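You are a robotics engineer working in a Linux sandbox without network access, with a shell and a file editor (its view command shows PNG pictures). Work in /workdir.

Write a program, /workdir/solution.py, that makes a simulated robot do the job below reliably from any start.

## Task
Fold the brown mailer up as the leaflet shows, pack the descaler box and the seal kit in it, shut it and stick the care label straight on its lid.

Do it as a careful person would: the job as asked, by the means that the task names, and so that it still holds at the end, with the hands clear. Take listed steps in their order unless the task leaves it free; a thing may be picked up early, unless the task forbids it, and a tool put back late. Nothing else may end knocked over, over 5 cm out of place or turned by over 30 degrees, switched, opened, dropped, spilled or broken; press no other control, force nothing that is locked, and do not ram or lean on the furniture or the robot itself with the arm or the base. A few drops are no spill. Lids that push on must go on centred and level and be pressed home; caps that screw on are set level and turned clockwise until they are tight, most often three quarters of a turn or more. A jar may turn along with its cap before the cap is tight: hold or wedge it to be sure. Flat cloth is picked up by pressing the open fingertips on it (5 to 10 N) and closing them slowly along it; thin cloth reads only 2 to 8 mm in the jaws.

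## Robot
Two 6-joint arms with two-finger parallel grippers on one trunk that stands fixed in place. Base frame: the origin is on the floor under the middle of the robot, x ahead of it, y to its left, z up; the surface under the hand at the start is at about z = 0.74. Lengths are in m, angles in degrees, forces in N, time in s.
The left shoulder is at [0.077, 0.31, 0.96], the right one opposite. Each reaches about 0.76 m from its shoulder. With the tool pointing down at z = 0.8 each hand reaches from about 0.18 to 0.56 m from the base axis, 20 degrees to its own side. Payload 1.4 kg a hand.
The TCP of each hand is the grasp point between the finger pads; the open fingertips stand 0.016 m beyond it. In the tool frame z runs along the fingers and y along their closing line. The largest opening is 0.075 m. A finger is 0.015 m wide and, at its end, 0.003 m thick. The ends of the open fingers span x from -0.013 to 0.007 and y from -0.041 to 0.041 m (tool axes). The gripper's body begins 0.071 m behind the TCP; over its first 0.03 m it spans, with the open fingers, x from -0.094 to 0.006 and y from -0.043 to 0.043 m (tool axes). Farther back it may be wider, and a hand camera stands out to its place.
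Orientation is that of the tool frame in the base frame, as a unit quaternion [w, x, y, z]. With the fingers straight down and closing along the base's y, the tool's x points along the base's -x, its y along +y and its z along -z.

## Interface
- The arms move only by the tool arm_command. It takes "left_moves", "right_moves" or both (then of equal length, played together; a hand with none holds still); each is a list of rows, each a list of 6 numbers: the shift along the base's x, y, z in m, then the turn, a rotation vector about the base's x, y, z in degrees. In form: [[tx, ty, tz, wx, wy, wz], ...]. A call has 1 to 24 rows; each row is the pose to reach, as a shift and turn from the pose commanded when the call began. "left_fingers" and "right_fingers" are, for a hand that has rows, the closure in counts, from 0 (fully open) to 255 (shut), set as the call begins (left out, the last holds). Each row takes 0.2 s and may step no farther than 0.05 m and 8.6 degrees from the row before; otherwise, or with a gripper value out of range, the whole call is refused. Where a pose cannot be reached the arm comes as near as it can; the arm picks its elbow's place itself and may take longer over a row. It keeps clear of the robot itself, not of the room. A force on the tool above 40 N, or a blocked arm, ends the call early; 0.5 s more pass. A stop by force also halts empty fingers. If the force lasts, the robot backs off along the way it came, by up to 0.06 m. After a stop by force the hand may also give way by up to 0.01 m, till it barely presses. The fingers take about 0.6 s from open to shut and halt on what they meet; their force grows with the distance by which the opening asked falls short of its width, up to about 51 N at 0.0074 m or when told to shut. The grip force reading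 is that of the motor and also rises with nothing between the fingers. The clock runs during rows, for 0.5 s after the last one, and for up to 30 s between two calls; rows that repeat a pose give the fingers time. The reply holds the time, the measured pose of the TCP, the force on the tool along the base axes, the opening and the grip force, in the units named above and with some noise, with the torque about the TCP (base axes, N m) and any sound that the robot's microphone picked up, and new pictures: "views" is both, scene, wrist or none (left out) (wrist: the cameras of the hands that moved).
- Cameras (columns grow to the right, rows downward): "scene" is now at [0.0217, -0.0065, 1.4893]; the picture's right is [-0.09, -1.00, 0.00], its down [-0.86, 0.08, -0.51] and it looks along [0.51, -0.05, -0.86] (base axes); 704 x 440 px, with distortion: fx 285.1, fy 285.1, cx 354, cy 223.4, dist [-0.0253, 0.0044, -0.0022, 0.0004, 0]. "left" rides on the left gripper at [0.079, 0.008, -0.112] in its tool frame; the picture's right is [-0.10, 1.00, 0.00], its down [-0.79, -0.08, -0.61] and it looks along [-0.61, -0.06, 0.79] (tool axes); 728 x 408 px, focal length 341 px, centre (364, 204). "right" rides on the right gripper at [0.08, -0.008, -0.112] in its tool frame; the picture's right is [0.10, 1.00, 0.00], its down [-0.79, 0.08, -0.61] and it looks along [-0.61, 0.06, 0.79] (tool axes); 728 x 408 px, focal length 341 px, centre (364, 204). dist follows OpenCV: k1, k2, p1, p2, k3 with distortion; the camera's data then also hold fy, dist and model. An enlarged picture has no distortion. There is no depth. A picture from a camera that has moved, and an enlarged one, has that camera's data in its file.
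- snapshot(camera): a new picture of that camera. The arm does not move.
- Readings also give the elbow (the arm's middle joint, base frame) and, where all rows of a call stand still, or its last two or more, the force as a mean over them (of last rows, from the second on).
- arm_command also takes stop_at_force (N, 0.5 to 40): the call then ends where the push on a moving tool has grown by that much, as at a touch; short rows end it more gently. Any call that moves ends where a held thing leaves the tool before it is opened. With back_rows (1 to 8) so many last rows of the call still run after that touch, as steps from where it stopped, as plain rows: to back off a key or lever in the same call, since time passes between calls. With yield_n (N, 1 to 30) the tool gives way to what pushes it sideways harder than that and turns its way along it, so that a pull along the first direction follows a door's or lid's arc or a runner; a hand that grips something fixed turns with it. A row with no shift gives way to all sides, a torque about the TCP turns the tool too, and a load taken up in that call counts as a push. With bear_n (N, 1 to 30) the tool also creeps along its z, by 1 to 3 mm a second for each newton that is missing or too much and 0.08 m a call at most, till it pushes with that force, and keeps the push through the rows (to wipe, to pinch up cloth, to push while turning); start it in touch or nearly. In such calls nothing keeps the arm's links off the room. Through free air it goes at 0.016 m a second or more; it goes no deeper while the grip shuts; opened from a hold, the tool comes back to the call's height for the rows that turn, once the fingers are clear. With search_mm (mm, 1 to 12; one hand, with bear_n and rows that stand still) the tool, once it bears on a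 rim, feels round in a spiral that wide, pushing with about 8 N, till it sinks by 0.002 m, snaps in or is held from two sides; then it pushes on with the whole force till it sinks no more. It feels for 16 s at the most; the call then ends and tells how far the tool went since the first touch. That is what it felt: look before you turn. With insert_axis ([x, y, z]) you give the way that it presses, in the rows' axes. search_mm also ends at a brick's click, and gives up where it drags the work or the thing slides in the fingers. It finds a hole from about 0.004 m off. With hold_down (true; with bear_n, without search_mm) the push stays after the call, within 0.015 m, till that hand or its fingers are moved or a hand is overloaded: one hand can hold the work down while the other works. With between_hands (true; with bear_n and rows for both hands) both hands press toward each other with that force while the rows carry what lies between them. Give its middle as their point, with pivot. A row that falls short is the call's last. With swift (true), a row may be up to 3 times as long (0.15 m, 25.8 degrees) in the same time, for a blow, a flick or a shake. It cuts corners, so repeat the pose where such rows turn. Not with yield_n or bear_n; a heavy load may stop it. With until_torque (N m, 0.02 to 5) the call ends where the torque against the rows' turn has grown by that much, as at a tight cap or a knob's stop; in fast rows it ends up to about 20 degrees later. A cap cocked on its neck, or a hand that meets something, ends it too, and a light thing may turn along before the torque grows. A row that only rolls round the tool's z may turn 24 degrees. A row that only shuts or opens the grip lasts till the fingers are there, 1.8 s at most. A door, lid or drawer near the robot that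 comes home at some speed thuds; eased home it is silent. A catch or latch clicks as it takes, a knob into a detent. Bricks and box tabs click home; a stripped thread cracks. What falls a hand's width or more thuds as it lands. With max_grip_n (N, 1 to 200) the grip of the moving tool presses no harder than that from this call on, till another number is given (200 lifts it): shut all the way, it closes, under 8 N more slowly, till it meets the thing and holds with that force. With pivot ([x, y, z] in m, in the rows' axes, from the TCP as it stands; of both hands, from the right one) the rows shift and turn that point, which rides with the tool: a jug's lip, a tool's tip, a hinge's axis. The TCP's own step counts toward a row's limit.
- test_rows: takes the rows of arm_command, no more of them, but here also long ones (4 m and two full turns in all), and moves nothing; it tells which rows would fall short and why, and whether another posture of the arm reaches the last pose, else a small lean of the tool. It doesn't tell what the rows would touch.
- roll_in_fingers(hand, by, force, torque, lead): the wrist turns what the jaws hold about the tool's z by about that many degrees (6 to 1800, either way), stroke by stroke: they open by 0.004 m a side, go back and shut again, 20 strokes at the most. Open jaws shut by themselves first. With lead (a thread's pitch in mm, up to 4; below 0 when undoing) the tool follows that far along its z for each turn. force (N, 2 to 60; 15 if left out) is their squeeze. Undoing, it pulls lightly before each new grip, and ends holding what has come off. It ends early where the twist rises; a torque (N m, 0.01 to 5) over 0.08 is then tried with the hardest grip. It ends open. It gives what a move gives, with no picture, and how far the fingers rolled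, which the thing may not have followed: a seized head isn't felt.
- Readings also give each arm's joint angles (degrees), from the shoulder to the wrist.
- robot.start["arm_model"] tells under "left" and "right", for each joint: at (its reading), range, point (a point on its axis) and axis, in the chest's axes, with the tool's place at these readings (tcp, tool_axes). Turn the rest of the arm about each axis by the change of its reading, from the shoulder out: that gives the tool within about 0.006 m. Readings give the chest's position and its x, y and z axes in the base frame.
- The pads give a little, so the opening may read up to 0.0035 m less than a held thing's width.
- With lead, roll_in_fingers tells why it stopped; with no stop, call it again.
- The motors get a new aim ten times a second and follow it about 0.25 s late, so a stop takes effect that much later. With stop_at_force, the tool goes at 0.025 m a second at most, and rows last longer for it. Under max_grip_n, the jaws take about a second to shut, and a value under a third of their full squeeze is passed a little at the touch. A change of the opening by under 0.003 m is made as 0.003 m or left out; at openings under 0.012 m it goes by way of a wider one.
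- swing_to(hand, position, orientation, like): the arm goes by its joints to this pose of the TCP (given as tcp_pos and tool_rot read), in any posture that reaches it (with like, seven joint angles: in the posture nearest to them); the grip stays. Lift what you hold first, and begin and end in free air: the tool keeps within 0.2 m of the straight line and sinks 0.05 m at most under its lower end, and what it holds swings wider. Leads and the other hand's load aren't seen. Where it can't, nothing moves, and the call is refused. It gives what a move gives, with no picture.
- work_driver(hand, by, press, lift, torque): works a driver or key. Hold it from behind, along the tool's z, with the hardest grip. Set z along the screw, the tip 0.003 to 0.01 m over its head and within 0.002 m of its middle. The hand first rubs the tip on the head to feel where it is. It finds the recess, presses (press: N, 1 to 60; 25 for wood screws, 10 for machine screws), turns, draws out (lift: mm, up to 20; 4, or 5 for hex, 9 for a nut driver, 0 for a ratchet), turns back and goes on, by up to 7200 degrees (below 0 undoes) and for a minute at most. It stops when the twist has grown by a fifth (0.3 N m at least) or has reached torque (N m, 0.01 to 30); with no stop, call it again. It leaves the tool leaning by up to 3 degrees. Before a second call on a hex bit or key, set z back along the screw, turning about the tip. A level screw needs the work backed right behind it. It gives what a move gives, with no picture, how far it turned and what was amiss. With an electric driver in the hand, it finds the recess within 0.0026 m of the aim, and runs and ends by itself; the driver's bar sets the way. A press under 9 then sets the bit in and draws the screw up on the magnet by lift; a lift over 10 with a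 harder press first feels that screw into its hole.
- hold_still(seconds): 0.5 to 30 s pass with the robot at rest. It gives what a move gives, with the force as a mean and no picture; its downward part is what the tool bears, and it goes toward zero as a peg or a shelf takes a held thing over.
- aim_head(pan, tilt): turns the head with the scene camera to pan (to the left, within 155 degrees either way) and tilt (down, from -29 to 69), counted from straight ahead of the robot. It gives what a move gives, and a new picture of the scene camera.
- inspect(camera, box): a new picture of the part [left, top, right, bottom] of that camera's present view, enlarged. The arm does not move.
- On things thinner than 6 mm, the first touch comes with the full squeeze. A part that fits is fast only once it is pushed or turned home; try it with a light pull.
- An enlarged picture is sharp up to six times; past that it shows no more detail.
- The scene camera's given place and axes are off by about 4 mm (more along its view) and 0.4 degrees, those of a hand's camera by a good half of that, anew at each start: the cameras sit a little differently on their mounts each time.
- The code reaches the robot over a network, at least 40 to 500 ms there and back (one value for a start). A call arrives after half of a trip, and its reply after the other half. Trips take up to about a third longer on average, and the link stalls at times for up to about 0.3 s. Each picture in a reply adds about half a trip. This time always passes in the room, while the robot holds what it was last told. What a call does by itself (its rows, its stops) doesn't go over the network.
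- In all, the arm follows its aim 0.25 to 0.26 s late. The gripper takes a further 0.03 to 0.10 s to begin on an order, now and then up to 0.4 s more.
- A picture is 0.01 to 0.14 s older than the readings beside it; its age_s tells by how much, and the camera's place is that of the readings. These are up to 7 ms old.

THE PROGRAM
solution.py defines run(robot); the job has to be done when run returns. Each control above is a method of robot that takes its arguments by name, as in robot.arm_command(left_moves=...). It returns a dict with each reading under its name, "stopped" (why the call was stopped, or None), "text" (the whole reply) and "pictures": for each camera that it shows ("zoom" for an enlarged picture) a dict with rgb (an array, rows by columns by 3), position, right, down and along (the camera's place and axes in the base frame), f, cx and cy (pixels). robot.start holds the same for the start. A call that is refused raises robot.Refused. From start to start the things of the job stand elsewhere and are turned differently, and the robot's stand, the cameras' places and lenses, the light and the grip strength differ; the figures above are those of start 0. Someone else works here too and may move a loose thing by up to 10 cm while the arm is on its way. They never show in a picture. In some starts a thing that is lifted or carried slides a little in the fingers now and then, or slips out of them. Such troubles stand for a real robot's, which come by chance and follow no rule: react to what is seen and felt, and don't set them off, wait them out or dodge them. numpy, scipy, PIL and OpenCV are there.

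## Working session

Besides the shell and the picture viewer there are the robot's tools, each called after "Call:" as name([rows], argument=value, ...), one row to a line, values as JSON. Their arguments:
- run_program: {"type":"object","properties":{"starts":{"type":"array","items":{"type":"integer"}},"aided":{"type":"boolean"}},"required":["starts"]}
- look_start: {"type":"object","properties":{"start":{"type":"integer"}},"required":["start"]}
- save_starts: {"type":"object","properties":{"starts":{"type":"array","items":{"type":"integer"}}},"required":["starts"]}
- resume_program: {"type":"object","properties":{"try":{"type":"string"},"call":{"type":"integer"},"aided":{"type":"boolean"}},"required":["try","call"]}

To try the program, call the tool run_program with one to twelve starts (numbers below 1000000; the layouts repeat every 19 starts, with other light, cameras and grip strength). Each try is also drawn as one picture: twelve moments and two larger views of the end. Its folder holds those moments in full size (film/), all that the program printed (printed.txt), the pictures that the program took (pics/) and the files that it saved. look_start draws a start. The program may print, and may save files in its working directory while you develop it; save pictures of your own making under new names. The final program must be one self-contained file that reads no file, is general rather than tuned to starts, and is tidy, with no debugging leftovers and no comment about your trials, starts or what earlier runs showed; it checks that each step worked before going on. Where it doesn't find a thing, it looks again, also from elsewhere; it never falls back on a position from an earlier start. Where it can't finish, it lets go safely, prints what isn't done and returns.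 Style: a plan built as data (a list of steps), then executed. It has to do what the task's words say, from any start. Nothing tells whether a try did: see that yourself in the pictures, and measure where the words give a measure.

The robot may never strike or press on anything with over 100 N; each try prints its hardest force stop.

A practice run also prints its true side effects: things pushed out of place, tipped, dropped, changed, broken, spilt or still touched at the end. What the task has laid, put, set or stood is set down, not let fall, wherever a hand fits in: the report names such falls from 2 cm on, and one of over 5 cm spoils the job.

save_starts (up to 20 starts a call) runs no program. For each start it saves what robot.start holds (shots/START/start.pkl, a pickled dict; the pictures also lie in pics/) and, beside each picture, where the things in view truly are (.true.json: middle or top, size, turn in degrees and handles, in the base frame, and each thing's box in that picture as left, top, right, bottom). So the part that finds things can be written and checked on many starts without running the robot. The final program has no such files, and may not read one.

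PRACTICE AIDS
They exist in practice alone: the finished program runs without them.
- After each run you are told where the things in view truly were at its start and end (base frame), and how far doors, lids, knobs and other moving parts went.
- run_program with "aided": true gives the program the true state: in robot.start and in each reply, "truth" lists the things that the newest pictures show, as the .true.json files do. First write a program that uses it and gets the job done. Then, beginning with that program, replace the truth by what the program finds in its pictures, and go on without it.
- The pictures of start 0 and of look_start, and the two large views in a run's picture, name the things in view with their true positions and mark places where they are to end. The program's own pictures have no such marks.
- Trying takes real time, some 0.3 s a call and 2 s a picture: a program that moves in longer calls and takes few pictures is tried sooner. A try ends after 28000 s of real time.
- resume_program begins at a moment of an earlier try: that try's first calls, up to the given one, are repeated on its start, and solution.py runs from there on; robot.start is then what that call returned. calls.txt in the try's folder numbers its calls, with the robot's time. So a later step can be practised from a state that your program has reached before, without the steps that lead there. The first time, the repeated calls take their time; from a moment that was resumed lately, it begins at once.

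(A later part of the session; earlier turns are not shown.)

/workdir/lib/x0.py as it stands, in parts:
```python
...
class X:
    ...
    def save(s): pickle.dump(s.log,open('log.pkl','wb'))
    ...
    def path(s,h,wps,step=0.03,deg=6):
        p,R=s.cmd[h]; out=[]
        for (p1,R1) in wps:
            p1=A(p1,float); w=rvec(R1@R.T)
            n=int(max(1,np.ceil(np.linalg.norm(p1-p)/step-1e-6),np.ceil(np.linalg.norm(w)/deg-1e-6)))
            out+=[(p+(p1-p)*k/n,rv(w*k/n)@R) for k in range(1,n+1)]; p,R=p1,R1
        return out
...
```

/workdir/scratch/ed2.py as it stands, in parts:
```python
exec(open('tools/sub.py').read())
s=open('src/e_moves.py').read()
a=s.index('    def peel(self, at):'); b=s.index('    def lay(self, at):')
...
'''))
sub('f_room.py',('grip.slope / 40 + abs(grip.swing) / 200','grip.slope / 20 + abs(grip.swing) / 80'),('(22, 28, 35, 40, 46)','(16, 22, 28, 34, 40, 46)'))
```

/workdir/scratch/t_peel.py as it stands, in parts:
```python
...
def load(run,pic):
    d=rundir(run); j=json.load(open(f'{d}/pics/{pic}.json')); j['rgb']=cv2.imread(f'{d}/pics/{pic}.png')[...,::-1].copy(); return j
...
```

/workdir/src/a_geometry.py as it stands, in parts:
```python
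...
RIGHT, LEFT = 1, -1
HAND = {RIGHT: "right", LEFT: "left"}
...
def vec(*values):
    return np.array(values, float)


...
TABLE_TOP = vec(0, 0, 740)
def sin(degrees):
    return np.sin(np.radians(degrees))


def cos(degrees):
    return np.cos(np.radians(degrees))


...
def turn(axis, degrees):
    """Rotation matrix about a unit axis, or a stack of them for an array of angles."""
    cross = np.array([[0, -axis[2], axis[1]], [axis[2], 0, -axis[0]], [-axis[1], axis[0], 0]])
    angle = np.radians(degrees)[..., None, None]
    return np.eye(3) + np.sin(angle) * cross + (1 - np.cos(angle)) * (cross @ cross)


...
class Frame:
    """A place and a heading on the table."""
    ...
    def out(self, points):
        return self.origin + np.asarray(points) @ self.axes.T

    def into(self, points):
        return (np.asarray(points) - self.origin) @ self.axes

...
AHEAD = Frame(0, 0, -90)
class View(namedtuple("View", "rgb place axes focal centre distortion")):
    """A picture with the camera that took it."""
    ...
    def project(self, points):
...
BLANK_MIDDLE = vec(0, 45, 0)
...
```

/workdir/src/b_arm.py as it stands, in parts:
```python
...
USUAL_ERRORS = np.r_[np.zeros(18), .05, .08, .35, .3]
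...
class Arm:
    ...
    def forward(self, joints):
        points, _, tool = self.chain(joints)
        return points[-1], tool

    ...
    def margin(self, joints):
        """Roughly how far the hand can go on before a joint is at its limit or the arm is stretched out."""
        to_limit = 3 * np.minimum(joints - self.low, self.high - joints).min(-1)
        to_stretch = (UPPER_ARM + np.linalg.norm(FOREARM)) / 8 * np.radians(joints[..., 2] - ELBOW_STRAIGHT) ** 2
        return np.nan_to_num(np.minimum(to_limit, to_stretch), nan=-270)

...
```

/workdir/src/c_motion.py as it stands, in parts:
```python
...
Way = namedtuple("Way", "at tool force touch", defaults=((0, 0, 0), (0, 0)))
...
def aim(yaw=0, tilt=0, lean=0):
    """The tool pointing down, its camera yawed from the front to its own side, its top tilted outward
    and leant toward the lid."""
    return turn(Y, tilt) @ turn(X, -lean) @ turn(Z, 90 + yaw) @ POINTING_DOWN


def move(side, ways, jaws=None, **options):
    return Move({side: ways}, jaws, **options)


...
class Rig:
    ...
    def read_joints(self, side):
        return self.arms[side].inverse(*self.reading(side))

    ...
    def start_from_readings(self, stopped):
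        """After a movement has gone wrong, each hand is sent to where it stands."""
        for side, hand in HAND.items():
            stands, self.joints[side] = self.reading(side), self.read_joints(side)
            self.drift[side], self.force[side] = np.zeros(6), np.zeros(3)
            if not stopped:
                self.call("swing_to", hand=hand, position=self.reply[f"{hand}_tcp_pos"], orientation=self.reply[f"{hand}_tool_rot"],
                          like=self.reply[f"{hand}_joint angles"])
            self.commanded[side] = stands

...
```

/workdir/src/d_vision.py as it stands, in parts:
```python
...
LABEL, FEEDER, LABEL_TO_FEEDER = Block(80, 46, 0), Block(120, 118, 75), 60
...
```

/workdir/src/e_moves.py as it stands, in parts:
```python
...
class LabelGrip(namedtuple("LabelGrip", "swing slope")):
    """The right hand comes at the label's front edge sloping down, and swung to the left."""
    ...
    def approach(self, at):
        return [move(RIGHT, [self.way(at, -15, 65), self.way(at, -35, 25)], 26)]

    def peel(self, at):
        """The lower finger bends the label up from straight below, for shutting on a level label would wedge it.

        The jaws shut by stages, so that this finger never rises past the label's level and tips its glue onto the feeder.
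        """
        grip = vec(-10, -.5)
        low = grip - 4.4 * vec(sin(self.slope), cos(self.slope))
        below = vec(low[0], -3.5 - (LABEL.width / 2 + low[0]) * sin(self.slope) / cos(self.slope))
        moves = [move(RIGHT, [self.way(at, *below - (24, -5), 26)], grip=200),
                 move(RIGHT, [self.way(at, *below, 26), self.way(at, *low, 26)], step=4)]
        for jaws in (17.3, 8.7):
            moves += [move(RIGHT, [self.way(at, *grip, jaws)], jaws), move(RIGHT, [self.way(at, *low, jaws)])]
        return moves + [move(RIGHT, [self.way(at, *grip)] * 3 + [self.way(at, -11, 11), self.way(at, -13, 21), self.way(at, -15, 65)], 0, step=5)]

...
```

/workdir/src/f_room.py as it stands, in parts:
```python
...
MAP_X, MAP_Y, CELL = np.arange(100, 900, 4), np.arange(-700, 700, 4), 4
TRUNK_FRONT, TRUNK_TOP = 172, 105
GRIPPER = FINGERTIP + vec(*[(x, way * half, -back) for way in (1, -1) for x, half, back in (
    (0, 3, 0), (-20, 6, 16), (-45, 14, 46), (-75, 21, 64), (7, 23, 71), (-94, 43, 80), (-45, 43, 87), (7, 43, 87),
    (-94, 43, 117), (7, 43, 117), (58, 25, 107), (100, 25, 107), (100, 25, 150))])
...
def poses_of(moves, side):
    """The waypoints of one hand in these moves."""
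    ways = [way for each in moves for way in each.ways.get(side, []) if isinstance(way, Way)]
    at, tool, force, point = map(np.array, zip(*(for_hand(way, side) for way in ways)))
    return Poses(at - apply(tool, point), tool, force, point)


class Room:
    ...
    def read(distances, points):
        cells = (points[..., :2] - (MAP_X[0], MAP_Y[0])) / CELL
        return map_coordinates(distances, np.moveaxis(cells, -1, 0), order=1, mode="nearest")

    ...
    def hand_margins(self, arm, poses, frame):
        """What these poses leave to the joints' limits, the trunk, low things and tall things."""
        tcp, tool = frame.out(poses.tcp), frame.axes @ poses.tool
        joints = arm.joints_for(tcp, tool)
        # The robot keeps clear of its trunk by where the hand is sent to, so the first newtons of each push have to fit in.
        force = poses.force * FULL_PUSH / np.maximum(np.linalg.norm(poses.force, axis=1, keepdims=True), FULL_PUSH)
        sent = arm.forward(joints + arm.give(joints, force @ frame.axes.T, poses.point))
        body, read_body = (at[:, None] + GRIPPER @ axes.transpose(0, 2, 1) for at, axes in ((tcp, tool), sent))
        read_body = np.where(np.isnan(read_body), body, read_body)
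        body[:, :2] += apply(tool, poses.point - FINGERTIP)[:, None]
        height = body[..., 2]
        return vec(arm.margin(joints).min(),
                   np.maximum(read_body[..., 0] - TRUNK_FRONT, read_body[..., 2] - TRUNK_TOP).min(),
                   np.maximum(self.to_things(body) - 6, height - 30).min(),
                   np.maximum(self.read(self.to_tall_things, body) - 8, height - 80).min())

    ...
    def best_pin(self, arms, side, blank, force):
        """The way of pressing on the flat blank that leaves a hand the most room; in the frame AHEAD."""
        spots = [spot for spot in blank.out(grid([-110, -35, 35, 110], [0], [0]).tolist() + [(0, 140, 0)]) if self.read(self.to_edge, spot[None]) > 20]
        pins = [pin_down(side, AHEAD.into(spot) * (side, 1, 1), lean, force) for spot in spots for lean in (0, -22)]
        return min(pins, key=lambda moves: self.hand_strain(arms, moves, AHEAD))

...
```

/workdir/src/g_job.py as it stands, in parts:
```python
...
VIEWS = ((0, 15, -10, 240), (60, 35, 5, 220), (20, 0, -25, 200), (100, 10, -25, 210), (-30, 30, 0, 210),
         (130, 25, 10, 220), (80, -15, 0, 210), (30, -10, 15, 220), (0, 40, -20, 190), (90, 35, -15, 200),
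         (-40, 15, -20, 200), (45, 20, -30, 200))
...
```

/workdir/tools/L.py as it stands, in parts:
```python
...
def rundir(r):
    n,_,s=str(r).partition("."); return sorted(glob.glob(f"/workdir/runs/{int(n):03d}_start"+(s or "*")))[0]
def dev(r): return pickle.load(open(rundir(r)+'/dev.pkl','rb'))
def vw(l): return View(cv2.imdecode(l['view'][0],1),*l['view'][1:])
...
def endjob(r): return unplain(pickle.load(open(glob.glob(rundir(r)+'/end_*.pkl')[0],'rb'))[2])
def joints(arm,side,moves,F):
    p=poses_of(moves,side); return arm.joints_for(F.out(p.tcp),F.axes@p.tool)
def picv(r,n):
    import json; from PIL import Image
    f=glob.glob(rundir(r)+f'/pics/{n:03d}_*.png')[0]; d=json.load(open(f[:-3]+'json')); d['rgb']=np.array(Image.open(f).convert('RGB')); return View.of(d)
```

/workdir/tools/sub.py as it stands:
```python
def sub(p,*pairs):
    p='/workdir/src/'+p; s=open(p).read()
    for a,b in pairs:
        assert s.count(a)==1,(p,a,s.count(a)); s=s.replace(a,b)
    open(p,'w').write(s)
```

```bash
cd /workdir && cat > scratch/t_sw2.py <<'E'
exec(open('/workdir/tools/L.py').read())
job=endjob('120.401'); arms=job.rig.arms; room=job.room
arms[1].errors=USUAL_ERRORS
print(arms[1].base)
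LAB={0:(295,-404,-91),2:(321,-427,-99),11:(308,-315,-71),18:(313,-463,-55)}
for lay,p in LAB.items():
    F=Frame(*p); print('layout',lay)
    for sw in (0,28,55,90):
        for sl in (16,28,40):
                tool=turn(Z,sw)@turn(X,-sl)@aim(-90,0,-90)
                ms=[move(RIGHT,[Way(vec(0,v,75+z),tool) for v,z in ((-12,-4),)])]
                m=room.hand_margins(arms[1],poses_of(ms,1),F)[:2]
                print('  ',sw,sl,m.round(),joints(arms[1],1,ms,F).round())
E
python3 scratch/t_sw2.py
```

```text
[  59.9 -299.9  220.3]
layout 0
   0 16 [-14. -17.] [[-72.  50.  84. -93. -65.  51.]]
   0 28 [  6. -13.] [[-67.  20.  83. -51. -54.  43.]]
   0 40 [20.  9.] [[-60.   2.  78. -22. -41.  43.]]
   28 16 [ 44. -28.] [[-69.  37.  47.  25. -73. -20.]]
   28 28 [78. -5.] [[-65.  26.  52.  16. -62.  -5.]]
   28 40 [94.  9.] [[-60.  16.  54.  16. -50.   4.]]
   55 16 [ 39. -26.] [[-60.  54.  16.  75. -61. -58.]]
   55 28 [87. -4.] [[-58.  41.  24.  59. -55. -40.]]
   55 40 [119.  17.] [[-54.  31.  30.  48. -47. -27.]]
   90 16 [-45.   9.] [[-47.  68. -13. 103. -42. -75.]]
   90 28 [-3. 10.] [[-45.  56.  -3.  89. -39. -64.]]
   90 40 [35. 18.] [[-43.  45.   6.  76. -35. -54.]]
layout 2
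   0 16 [-85.  -0.] [[ -64.   60.   82. -116.  -52.   69.]]
   0 28 [4. 1.] [[-60.  27.  84. -71. -43.  60.]]
   0 40 [22. 10.] [[-55.   6.  78. -34. -33.  57.]]
   28 16 [ 43. -16.] [[-66.  34.  57. -17. -74.  16.]]
   28 28 [81.  5.] [[-63.  24.  56.  -5. -61.  16.]]
   28 40 [92. 16.] [[-58.  17.  54.   4. -48.  19.]]
   55 16 [ 62. -15.] [[-61.  52.  15.  67. -67. -47.]]
   55 28 [87. -4.] [[-58.  40.  24.  50. -59. -28.]]
   55 40 [117.  17.] [[-54.  31.  29.  41. -49. -16.]]
   90 16 [-53.  16.] [[-49.  71. -21. 106. -47. -72.]]
   90 28 [-6. 18.] [[-47.  59. -10.  90. -44. -59.]]
   90 40 [35. 24.] [[-45.  48.  -0.  76. -38. -48.]]
layout 11
   0 16 [ -7. -17.] [[-54.  50.  85. -90. -67.  48.]]
   0 28 [ 2. -6.] [[-49.  19.  84. -49. -55.  41.]]
   0 40 [16. 13.] [[-42.   1.  80. -21. -42.  41.]]
   28 16 [ 46. -22.] [[-50.  37.  48.  27. -73. -24.]]
   28 28 [78. -5.] [[-46.  25.  53.  17. -62.  -7.]]
   28 40 [90. 16.] [[-41.  15.  55.  17. -50.   3.]]
   55 16 [ 41. -12.] [[-41.  53.  18.  74. -61. -59.]]
   55 28 [88.  0.] [[-38.  41.  26.  59. -55. -41.]]
   55 40 [120.  17.] [[-34.  30.  32.  48. -47. -27.]]
   90 16 [-39.  63.] [[-27.  67. -10. 101. -42. -75.]]
   90 28 [ 2. 58.] [[-25.  55.  -0.  87. -39. -64.]]
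   90 40 [39. 56.] [[-23.  44.   9.  75. -35. -54.]]
layout 18
   0 16 [ 55. -15.] [[-68.  51.  15.  60. -70. -40.]]
   0 28 [83. -4.] [[-65.  40.  23.  45. -60. -21.]]
   0 40 [115.  17.] [[-62.  32.  27.  38. -50. -10.]]
   28 16 [-38. -13.] [[-60.  69. -18. 101. -54. -67.]]
   28 28 [13. -3.] [[-58.  57.  -8.  84. -49. -52.]]
   28 40 [53. 18.] [[-55.  47.   2.  70. -43. -40.]]
   55 16 [-111.   32.] [[-50.  86. -52. 125. -38. -77.]]
   55 28 [-56.  32.] [[-49.  71. -33. 107. -35. -68.]]
   55 40 [-9. 32.] [[-47.  58. -19.  91. -31. -59.]]
   90 16 [-270.  104.] [[-37.  nan  nan  nan  nan -85.]]
   90 28 [-109.   97.] [[-37.  83. -57. 124. -16. -81.]]
   90 40 [-50.  88.] [[-36.  66. -33. 105. -15. -77.]]
```

```bash
cd /workdir && python3 -c "
from PIL import Image
Image.open('runs/120_start401/film.png').resize((1400,int(1400*Image.open('runs/120_start401/film.png').height/Image.open('runs/120_start401/film.png').width))).save('scratch/v.png')"; ls runs/120_start401/film
```

```text
00_0s.png
01_10s.png
02_33s.png
03_48s.png
04_70s.png
05_81s.png
06_99s.png
07_110s.png
08_135s.png
09_154s.png
10_188s.png
11_198s.png
```

View /workdir/scratch/v.png

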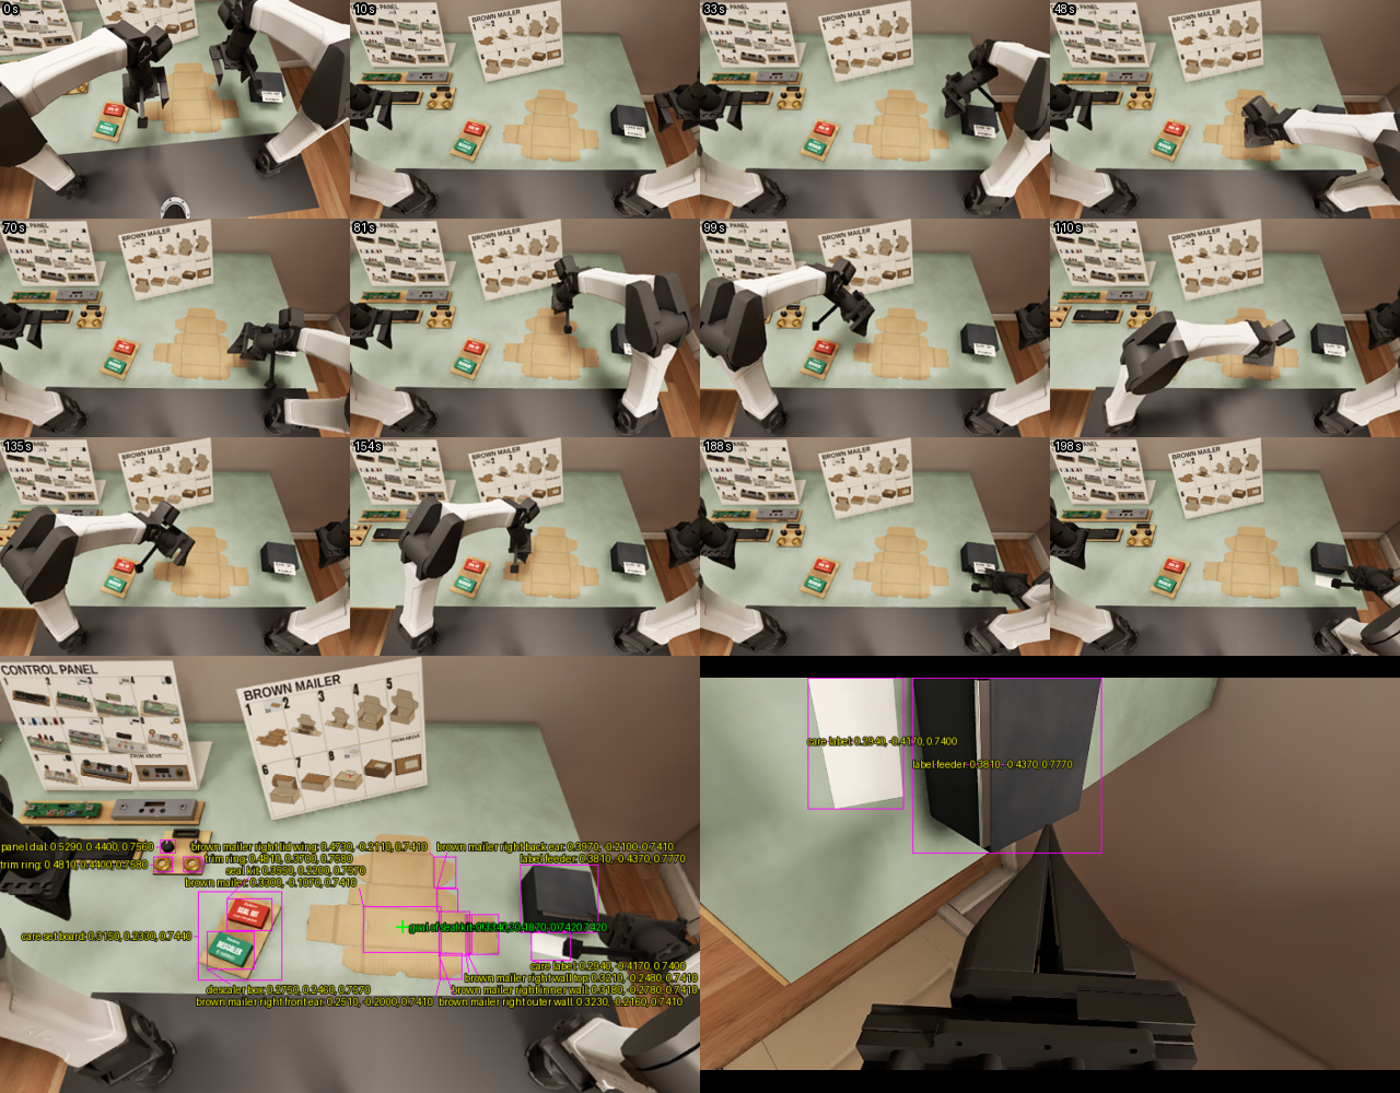

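```bash
cd /workdir && ls runs/120_start401/pics | head -5 && python3 - <<'E'
exec(open('/workdir/tools/L.py').read())
import glob
f=sorted(glob.glob('runs/120_start401/pics/*scene.png'))
print(f)
v=picv('120.401',int(os.path.basename(f[-1])[:3]))
im=cv2.resize(v.rgb[...,::-1],None,fx=2,fy=2)
for z,c in ((95,(0,255,0)),):
    for y in range(-600,601,100):
        for x in (0,100,165):
            p=v.project(vec((x,y,z)))[0]*2; cv2.circle(im,tuple(np.int32(p)),3,c,-1); cv2.putText(im,f'{x},{y}',tuple(np.int32(p)+(4,0)),0,.4,c,1)
cv2.imwrite('scratch/v.png',im)
E
```

```text
000_left.json
000_left.png
000_right.json
000_right.png
000_scene.json
['runs/120_start401/pics/000_scene.png', 'runs/120_start401/pics/004_scene.png']
```

View /workdir/scratch/v.png

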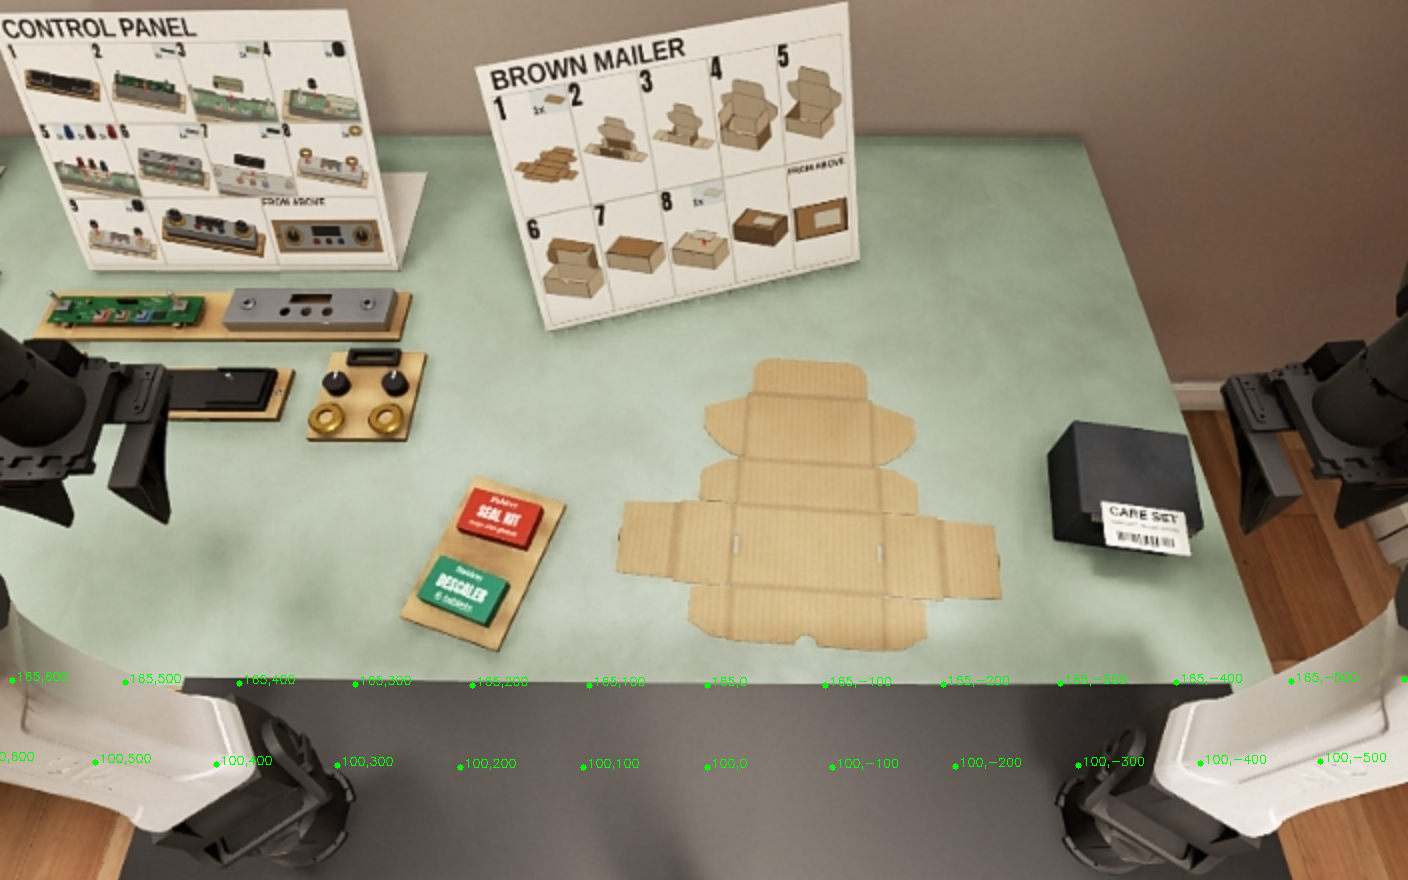

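```bash
cd /workdir && cat > scratch/v_peel.py <<'E'
exec(open('/workdir/tools/L.py').read())
rows=[]
for r in sys.argv[2:]:
    ims=[]
    for t in sys.argv[1].split(','):
        k=pickle.load(open(rundir(r)+f'/k_{t}.pkl','rb')); v=View(*k['view']); im=v.rgb[...,::-1].copy()
        im=cv2.resize(im[50:290,305:415],None,fx=2.6,fy=2,interpolation=cv2.INTER_CUBIC)
        im=np.uint8(255*(im/255)**.7)
        cv2.putText(im,r[-3:]+t,(5,20),0,.7,(0,0,255),2); ims.append(im)
    rows.append(np.hstack(ims))
cv2.imwrite('/workdir/scratch/v.png',np.vstack(rows))
E
python3 scratch/v_peel.py p1,p5,p6,p7,p8 120.439 120.418
```

```text
(no output)
```

View /workdir/scratch/v.png

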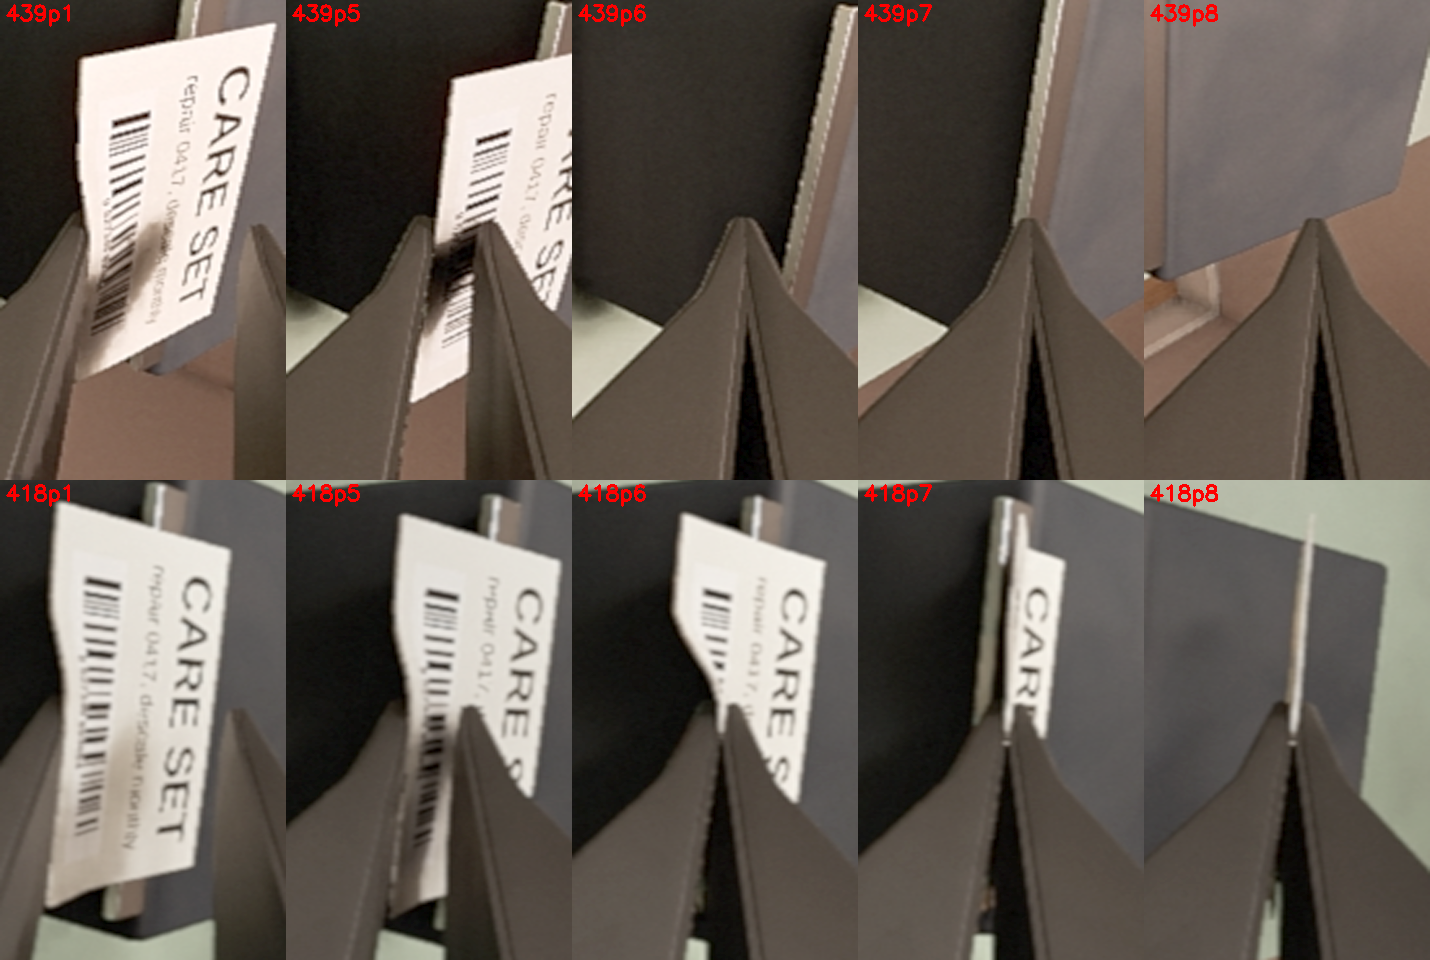

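```bash
cd /workdir && for r in 116_start306 117_start342; do grep -n "def peel(self" -A 16 runs/$r/solution.py; done; for d in runs/11[4-7]_*; do echo $d $(grep -a -h "peel_label" $d/printed.txt | head -2 | cut -c1-60); done | grep -E "3[4-9]\)|4[0-9]\)"; for d in runs/117_*; do echo $d; tail -c 330 $d/printed.txt | tr -d = | tail -1; done
```

```text
1348:    def peel(self, at):
1349-        """The lower finger first bends the label up to its own slope, for shutting on a level label would wedge it."""
1350-        along, across = turn(X, -self.slope)[1:, 1:].T
1351-        below, bent = (-23, -4) + 12 * along, -9 * along - 3 * across
1352-        return [move(RIGHT, [self.way(at, *below - (24, -5), 26)]),
1353-                move(RIGHT, [self.way(at, *below, 26), self.way(at, below[0], below[1] + 9, 26), self.way(at, *bent, 26)], step=4),
1354-                *(move(RIGHT, [self.way(at, *bent, jaws)], jaws, wait=1, grip=200) for jaws in (17, 8)),
1355-                move(RIGHT, [self.way(at, *bent, 8)] * 2 + [self.way(at, -8, 16), self.way(at, -15, 65)], 0, step=5)]
1356-
1357-    def lay(self, at):
1358-        """The left hand pins the label to the lid while the gluey right finger is drawn out from under it."""
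1359-        def pin(u, z, push=0):
1360-            return Way((u - at[0], at[1] + 9, at[2] + z), aim(90, 35, 10), -push * Z)
1361-
1362-        way = self._replace(slope=max(self.slope, 35)).way
1363-        return [Move({RIGHT: [way(at, -15, 70)], LEFT: [pin(120, 70)]}, 0),
1364-                move(RIGHT, [way(at, -4, 18)], step=10),
1348:    def peel(self, at):
1349-        """The lower finger bends the label up from straight below, for shutting on a level label would wedge it.
1350-
1351-        The jaws shut by stages, so that this finger never rises past the label's level and tips its glue onto the feeder.
1352-        """
1353-        grip = vec(-9, 0)
1354-        low = grip - 4.4 * vec(sin(self.slope), cos(self.slope))
1355-        below = vec(low[0], -3.5 - (LABEL.width / 2 + low[0]) * sin(self.slope) / cos(self.slope))
1356-        moves = [move(RIGHT, [self.way(at, *below - (24, -5), 26)], grip=200),
1357-                 move(RIGHT, [self.way(at, *below, 26), self.way(at, *low, 26)], step=4)]
1358-        for jaws in (17.3, 8.7):
1359-            moves += [move(RIGHT, [self.way(at, *grip, jaws)], jaws), move(RIGHT, [self.way(at, *low, jaws)])]
1360-        return moves + [move(RIGHT, [self.way(at, *grip)] * 3 + [self.way(at, -11, 11), self.way(at, -13, 21), self.way(at, -15, 65)], 0, step=5)]
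1361-
1362-    def lay(self, at):
1363-        """The left hand pins the label to the lid while the gluey right finger is drawn out from under it."""
1364-        def pin(u, z, push=0):
runs/116_start304 peel_label (True, (28, 40), array([ 292.6, -397.6, -91.3]
runs/116_start306 peel_label (True, (0, 46), array([ 321.9, -428.9, -99. ])
runs/116_start315 peel_label (True, (15, 46), array([ 311.6, -318.9, -70.9]
runs/116_start322 peel_label (np.True_, (15, 35), array([ 313.1, -460. , -5
runs/117_start323
 DONE calls 53 real 96 sim 133.5 clicks 0 retries [] (28, 40) err 2,2 | w26 L0,0 y0 t0 | w26 L0,4 y0 t0 | w17 L1,6 y0 t8 | w17 L-2,3 y0 t6 | w8 L1,6 y0 t6 | w8 L-2,3 y0 t7 | w0 L-7,65 y-1 t39
runs/117_start324
 DONE calls 55 real 95 sim 119.9 clicks 0 retries [] (28, 22) err 2,2 | w26 L0,0 y0 t0 | w26 L0,2 y0 t0 | w17 L0,4 y0 t2 | w17 L-1,0 y0 t15 | w8 L1,4 y-1 t3 | w8 L-0,0 y-1 t10 | w0 L-5,65 y-1 t23
runs/117_start325
 DONE calls 54 real 100 sim 121.5 clicks 0 retries [] (28, 28) err 2,-2 | w26 L0,0 y0 t0 | w26 L0,1 y0 t0 | w17 L1,3 y0 t0 | w17 L0,1 y0 t0 | w8 L1,3 y0 t0 | w8 L0,1 y0 t0 | w0 L-7,62 y0 t28
runs/117_start334
 DONE calls 55 real 100 sim 139.8 clicks 0 retries [] (28, 34) err 2,-2 | w26 L0,0 y0 t0 | w26 L0,2 y0 t0 | w17 L0,4 y0 t0 | w17 L0,2 y0 t0 | w8 L0,4 y0 t0 | w8 L0,3 y0 t0 | w0 L-8,60 y-1 t34
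runs/117_start340
 DONE calls 54 real 98 sim 125.3 clicks 0 retries [] (28, 16) err 2,2 | w26 L0,0 y0 t0 | w26 L0,2 y0 t0 | w17 L0,3 y0 t5 | w17 L-0,0 y0 t10 | w8 L-0,4 y0 t7 | w8 L-1,0 y0 t7 | w0 L-4,69 y0 t3
runs/117_start341
 DONE calls 52 real 97 sim 140.3 clicks 0 retries [] (0, 34) err -2,2 | w26 L0,0 y0 t0 | w26 L0,2 y0 t0 | w17 L1,5 y0 t0 | w17 L1,3 y0 t0 | w8 L1,6 y0 t0 | w8 L1,3 y0 t0 | w0 L-8,62 y0 t29
runs/117_start342
 DONE calls 53 real 102 sim 133.5 clicks 0 retries [] (0, 40) err 2,-2 | w26 L0,0 y0 t0 | w26 L0,3 y0 t0 | w17 L2,5 y0 t12 | w17 L-0,3 y0 t5 | w8 L2,4 y0 t8 | w8 L-0,3 y-1 t5 | w0 L-9,61 y0 t38
runs/117_start344
 DONE calls 53 real 93 sim 119.5 clicks 0 retries [] (28, 28) err 2,-2 | w26 L0,0 y0 t0 | w26 L0,2 y0 t0 | w17 L1,4 y0 t0 | w17 L0,1 y0 t0 | w8 L1,3 y0 t0 | w8 L0,2 y0 t0 | w0 L-6,63 y0 t28
```

```bash
cd /workdir && python3 - <<'E'
exec(open('/workdir/tools/L.py').read())
for r in ('120.410','120.429','119.410'):
    d=dev(r); job=endjob(r); arm=job.rig.arms[1]
    for e in d['log'][-5:]:
        print(r,e[0],e[2],[l for l in e[4].get('text','').split('\n') if re.search('short|meet|stopped',l)], e[4].get('right_joint angles'), e[4].get('right_tcp_pos'))
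    j=job.rig.read_joints(1) if hasattr(job.rig,'reply') else None
E
tail -3 runs/120_start410/calls.txt | cut -c1-1500; tail -c 500 runs/120_start410/printed.txt | tr -d =; grep -a -h "peel_label" -B3 -A3 runs/116_start315/printed.txt | cut -c1-200
```

```text
120.410 54 arm_command [] [-35.0, 5.6, 0.0, 107.1, 64.8, 89.0, -34.5] [0.268, -0.4727, 0.9413]
120.410 55 snapshot [] None None
120.410 56 arm_command ["left hand out of reach, approached as far as the arm can: row 23 (row 23: the arm would meet the robot's body; short by 0.008 m and 2.0 degrees)"] [-35.1, 5.6, 0.0, 107.1, 64.8, 89.0, -34.5] [0.2679, -0.4727, 0.9413]
120.410 57 swing_to [] [-35.0, 5.6, 0.0, 107.1, 64.7, 89.0, -34.5] [0.2681, -0.4729, 0.9412]
120.410 58 swing_to [] [-35.0, 5.6, 0.0, 107.1, 64.7, 89.0, -34.5] [0.2681, -0.4728, 0.9412]
120.429 54 arm_command [] [-34.5, 5.9, 0.0, 107.2, 64.5, 89.1, -33.6] [0.2697, -0.4702, 0.9396]
120.429 55 snapshot [] None None
120.429 56 arm_command ["left hand out of reach, approached as far as the arm can: row 23 (row 23: the arm would meet the robot's body; short by 0.008 m and 2.0 degrees)"] [-34.5, 5.9, 0.0, 107.2, 64.5, 89.1, -33.6] [0.2696, -0.4703, 0.9397]
120.429 57 swing_to [] [-34.5, 5.9, 0.0, 107.2, 64.4, 89.1, -33.6] [0.2699, -0.4705, 0.9395]
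120.429 58 swing_to [] [-34.5, 5.9, 0.0, 107.2, 64.5, 89.1, -33.6] [0.2698, -0.4704, 0.9396]
119.410 297 arm_command [] [61.3, 39.0, 0.0, 98.6, 38.4, 90.9, -15.7] [0.2504, 0.0175, 0.7822]
119.410 298 arm_command [] [66.9, 39.9, 0.0, 102.8, 31.7, 102.1, -10.2] [0.2422, 0.0192, 0.7657]
119.410 299 arm_command [] [64.3, 38.8, 0.0, 102.2, 32.3, 105.8, -12.8] [0.2699, 0.0102, 0.7779]
119.410 300 arm_command [] [66.7, 36.9, 0.0, 101.8, 35.5, 102.4, -10.2] [0.2444, 0.0189, 0.7887]
119.410 301 inspect [] None None
56 135.3 s arm_command
57 136.1 s swing_to
58 136.9 s swing_to

 DONE calls 58 real 98 sim 136.9 clicks 0 retries [] ^^^^^^^^^
  File "solution.py", line 605, in travel
    self.send({side: self.commands(side, joints[1:], np.zeros((len(joints) - 1, 3)), FINGERTIP)})
    ~~~~~~~~~^^^^^^^^^^^^^^^^^^^^^^^^^^^^^^^^^^^^^^^^^^^^^^^^^^^^^^^^^^^^^^^^^^^^^^^^^^^^^^^^^^^^
  File "solution.py", line 579, in send
    raise Trouble(stopped or "a hand fell short of its path")
<run_path>.Trouble: a hand fell short of its path

[33] stick the label on the lid  #621 [421.1  50.6 -71.6] e[ 2.1 -3.4  0.4] s0.93 tf=114/88
  label [ 3.2 -1.   0. ] 0.4 79 0.84
  label [-5.5 45.5  0. ] 44.7 102 0.18
  peel_label (True, (15, 46), array([ 311.6, -318.9,  -70.9]))
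  #645 [420.8  50.8 -71.9] e[ 1.8 -3.2  0.1] s0.96 tf=114/88
  label [1. 0. 0.] -0.8 60 0.68
```

```bash
cd /workdir && python3 - <<'E'
exec(open('/workdir/tools/L.py').read())
r='120.410'
d=dev(r); job=endjob(r); arm=job.rig.arms[-1]
print(job.frame.pose)
for e in d['log'][-12:]:
    print(e[0],e[2],e[4].get('left_joint angles'), e[5][-1][0], e[6][-1][0])
side=-1
middle = AHEAD.into(job.frame.out(BLANK_MIDDLE)) * (side, 1, 1)
js=[]
for *posture, height in VIEWS:
    tool = aim(*posture)
    sight_line = tool @ (-.35, 0, .94)
    tip = middle + sight_line * height / sight_line[2] - tool @ (80, 0, -128)
    ways = [Way(tip + shift, tool) for shift in ((0, 0, 0), (30, -25, 0), (60, -50, 0), (0, 30, 0))]
    ms=[(job.room.hand_margins(arm, poses_of([move(side, [way])], side), AHEAD),way) for way in ways]
    ms=[m for m in ms if m[0].min()>8]
    if ms: j=joints(arm,side,[move(side,[ms[0][1]])],AHEAD)[0]; js.append(j); print(posture,ms[0][0],arm.forward(j)[0],j)
pin=job.room.best_pin(job.rig.arms, side, job.frame, 7)
j=joints(arm,side,pin[:1],AHEAD)[0]; print('pin',arm.forward(j)[0],j)
E
```

```text
[ 282.1  103.4 -106. ]
47 snapshot None [245.7  97.5 129.7] [246.1  97.1 130.4]
48 arm_command [58.0, -5.7, 0.0, 142.3, 19.4, 107.1, -41.9] [270.3 121.3 118.9] [270.7 122.7 118. ]
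49 snapshot None [270.3 121.3 118.9] [270.7 122.7 118. ]
50 arm_command [10.9, 18.8, 0.0, 127.0, 27.0, 61.9, 43.1] [324.6 143.6  92.9] [324.4 144.   92.9]
51 snapshot None [324.6 143.6  92.9] [324.4 144.   92.9]
52 arm_command [51.0, 43.8, 0.0, 84.0, 62.4, 100.7, -27.6] [325.8  63.   81.8] [326.5  62.3  81.3]
53 snapshot None [325.8  63.   81.8] [326.5  62.3  81.3]
54 arm_command [37.4, 54.6, 0.0, 64.6, 77.3, 89.9, 9.0] [352.3  73.4  88.5] [352.8  73.5  88.7]
55 snapshot None [352.3  73.4  88.5] [352.8  73.5  88.7]
56 arm_command [0.8, -18.7, 0.0, 149.2, 30.4, 56.8, 11.8] [248.6 197.1 144.9] [228.  200.5 130.5]
57 swing_to [0.9, -18.7, 0.0, 149.2, 30.4, 56.9, 11.9] [248.6 197.  144.8] [228.  200.5 130.5]
58 swing_to [1.0, -18.7, 0.0, 149.2, 30.4, 56.9, 11.9] [248.4 196.8 144.7] [248.6 197.  144.8]
[0, 15, -10] [135.   89.2 149.3 218.7] [277.6 127.5 149.7] [-29.5  -3.5  40.   35.5   6.6 -33. ]
[60, 35, 5] [ 71.1  98.3 121.4 158.8] [317.1 259.6 164.1] [ 3.7  9.9 23.6 64.3 33.  67.2]
[20, 0, -25] [134.1  64.2 182.4 265.5] [243.7  89.9 135.6] [-56.9  -0.6  40.3  34.  -22.1 -35.3]
[100, 10, -25] [ 95.9  55.7 148.3 283.3] [266.9 116.4 124.5] [-57.8  -5.5  53.   18.5 -17.2  41.9]
[-30, 30, 0] [143.1  77.8  76.3 150.4] [321.8 143.3  91.2] [-10.7  18.8  37.3  26.5  28.2 -43.3]
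[80, -15, 0] [ 77.7 102.9 165.9 174.6] [322.3  57.2  83.5] [-51.   43.9  -5.9  62.1 -10.8  27.3]
[30, -10, 15] [ 31.7  99.7 122.  111.2] [348.4  70.7  88.4] [-37.4  54.5 -25.4  77.4  -0.   -9.2]
[0, 40, -20] [ 43.3  49.  109.8 246.4] [225.9 202.5 131.8] [  4.  -28.3  70.6  23.7  37.5 -12.4]
[90, 35, -15] [ 83.8  65.6 114.  179. ] [261.2 264.5 159.5] [  6.2 -28.8  57.1  46.5  34.1  86. ]
[-40, 15, -20] [ 81.6  52.  116.7 222.4] [282.3 112.7 109.9] [-31.5  -6.8  57.8  12.4   0.4 -75.6]
[45, 20, -30] [ 59.1  45.2 162.  336.9] [185.2 174.3 163.3] [-56.9 -48.8  65.3  38.7 -16.3 -14.1]
pin [410.5  63.1 109.2] [-32.7  24.1  17.7  22.6  -5.1 -34.9]
```

```bash
cd /workdir && cat > scratch/t_sh.py <<'E'
exec(open('/workdir/tools/L.py').read())
from scipy.spatial.transform import Rotation as R_
def gap(e,hand,arm):
    w,x,y,z=e[f'{hand}_tool_rot']; tool=R_.from_quat([x,y,z,w]).as_matrix(); tcp=np.array(e[f'{hand}_tcp_pos'])*1000-TABLE_TOP
    b=tcp+GRIPPER@tool.T-arm.base; d=np.hypot(b[:,0],b[:,1]); k=d.argmin(); return d[k],b[k,2],k
job=endjob('120.410')
e=[e for e in dev('120.410')['log'] if e[0]==56][0][4]; print('stop',gap(e,'left',job.rig.arms[-1]))
for d in sorted(glob.glob('/workdir/runs/11[68]_*')):
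    log=pickle.load(open(d+'/dev.pkl','rb'))['log']; r=d.split('/')[-1].replace('_start','.'); job=endjob(r)
    out=[]
    for s,h in HAND.items():
        g=min(((gap(e[4],h,job.rig.arms[s]),e[1]) for e in log if f'{h}_tcp_pos' in e[4]))
        out.append(f'{h} {g[0][0]:.0f} z{g[0][1]:.0f} k{g[0][2]} {g[1][:18]}')
    print(r,*out)
E
python3 scratch/t_sh.py
```

```text
stop (np.float64(58.78103745074358), np.float64(-4.375261706224393), np.int64(12))
116.304 right 98 z-19 k25 stick the label on left 171 z116 k25 stick the label on
116.305 right 133 z-103 k25 roll the right sid left 165 z-37 k12 measure the arms
116.306 right 121 z5 k12 fold up the front  left 164 z-16 k11 pack the descaler 
116.307 right 154 z-104 k25 roll the right sid left 180 z113 k25 measure the arms
116.308 right 114 z14 k12 fold up the front  left 182 z80 k24 measure the arms
116.309 right 165 z11 k12 fold up the front  left 145 z-108 k25 pack the descaler 
116.313 right 152 z-2 k12 fold up the front  left 174 z76 k24 measure the arms
116.315 right 58 z-23 k25 stick the label on left 109 z130 k12 find the blank
116.318 right 113 z-35 k25 measure the arms left 182 z71 k24 take the hands awa
116.322 right 140 z11 k12 fold up the front  left 119 z-58 k12 pack the seal kit
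118.400 right 135 z-105 k25 roll the right sid left 163 z-37 k12 measure the arms
118.401 right 120 z-36 k25 stick the label on left 165 z-14 k11 pack the descaler 
118.402 right 157 z-104 k25 roll the right sid left 177 z106 k25 slide the blank to
118.403 right 115 z16 k12 pry up the front w left 181 z120 k25 find the blank
118.404 right 163 z-100 k25 roll the right sid left 146 z-104 k25 pack the descaler 
118.405 right 129 z12 k12 pry up the front w left 176 z80 k24 measure the arms
118.406 right 131 z-106 k25 stick the label on left 138 z-44 k12 measure the arms
118.407 right 158 z1 k12 fold up the front  left 183 z122 k25 measure the arms r
118.408 right 161 z-4 k12 fold up the front  left 174 z77 k24 bring the hands to
118.409 right 133 z8 k12 fold up the front  left 127 z-120 k12 pack the descaler 
118.410 right 143 z22 k25 pry up the right s left 141 z14 k12 measure the arms r
118.411 right 150 z6 k12 fold up the front  left 176 z82 k24 stick the label on
```

```bash
cd /workdir && python3 - <<'E'
exec(open('tools/sub.py').read())
sub('f_room.py',('TRUNK_FRONT, TRUNK_TOP = 172, 105','TRUNK_FRONT, TRUNK_TOP, SHOULDER_RADIUS = 172, 105, 60'),
('''        height = body[..., 2]
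        return vec(arm.margin(joints).min(),
                   np.maximum(read_body[..., 0] - TRUNK_FRONT, read_body[..., 2] - TRUNK_TOP).min(),
''','''        height, from_shoulder = body[..., 2], np.linalg.norm((read_body - arm.base)[..., :2], axis=-1)
        return vec(arm.margin(joints).min(),
                   min(np.maximum(read_body[..., 0] - TRUNK_FRONT, read_body[..., 2] - TRUNK_TOP).min(), from_shoulder.min() - SHOULDER_RADIUS),
'''))
sub('e_moves.py',('''        grip = vec(-10, -.5)
        low = grip - 4.4 * vec(sin(self.slope), cos(self.slope))
        below = vec(low[0], -3.5 - (LABEL.width / 2 + low[0]) * sin(self.slope) / cos(self.slope))
''','''        rise = sin(self.slope) / cos(self.slope)
        grip = vec(-10, 3.5 * rise - 1.5)
        low = grip - 3.25 * vec(sin(self.slope), cos(self.slope))
        below = vec(low[0], -3.5 - (LABEL.width / 2 + low[0]) * rise)
'''),('for jaws in (17.3, 8.7):','for jaws in (19.5, 13, 6.5):'))
E
cat > scratch/t_gr.py <<'E'
exec(open('/workdir/tools/L.py').read())
job=endjob('120.401'); arms=job.rig.arms; room=job.room
arms[1].errors=USUAL_ERRORS
LAB={0:(295,-404,-91),2:(321,-427,-99),11:(308,-315,-71),18:(313,-463,-55)}
for lay,p in LAB.items():
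    F=Frame(*p); print('layout',lay)
    for sw in (-15,0,15,28):
        out=[]
        for sl in (28,34,40,46):
            g=LabelGrip(sw,sl); ms=g.approach(75*Z)+g.peel(75*Z)
            out.append(f"{sl}:{room.hand_margins(arms[1],poses_of(ms,1),F)[:2].round()}")
        print('  ',sw,*out)
E
python3 scratch/t_gr.py
```

```text
layout 0
   -15 28:[-72. -12.] 34:[-33.  -6.] 40:[-22.   3.] 46:[-9. 10.]
   0 28:[  6. -11.] 34:[13. -2.] 40:[20.  1.] 46:[29.  5.]
   15 28:[60. -8.] 34:[64. -4.] 40:[69. -2.] 46:[74.  5.]
   28 28:[ 69. -10.] 34:[84. -0.] 40:[99.  6.] 46:[113.  10.]
layout 2
   -15 28:[-80.  -2.] 34:[-28.   4.] 40:[-15.   8.] 46:[-0. 15.]
   0 28:[-2. -5.] 34:[7. 5.] 40:[17. 16.] 46:[30. 22.]
   15 28:[47. -3.] 34:[54.  4.] 40:[62.  9.] 46:[71. 13.]
   28 28:[67.  0.] 34:[82.  3.] 40:[97.  9.] 46:[112.  18.]
layout 11
   -15 28:[-102.   -8.] 34:[-37.  -3.] 40:[-25.   4.] 46:[-13.   9.]
   0 28:[ 2. -9.] 34:[ 9. -3.] 40:[17.  4.] 46:[25. 13.]
   15 28:[ 56. -10.] 34:[60. -5.] 40:[65.  2.] 46:[70. 10.]
   28 28:[69. 11.] 34:[84. 19.] 40:[99. 23.] 46:[113.  28.]
layout 18
   -15 28:[75. -8.] 34:[92. -2.] 40:[110.   3.] 46:[111.   9.]
   0 28:[82.  0.] 34:[98. 10.] 40:[105.  18.] 46:[109.  25.]
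   15 28:[15. 11.] 34:[28. 23.] 40:[38. 31.] 46:[45. 40.]
   28 28:[-37.  18.] 34:[-24.  26.] 40:[-14.  35.] 46:[-6. 43.]
```

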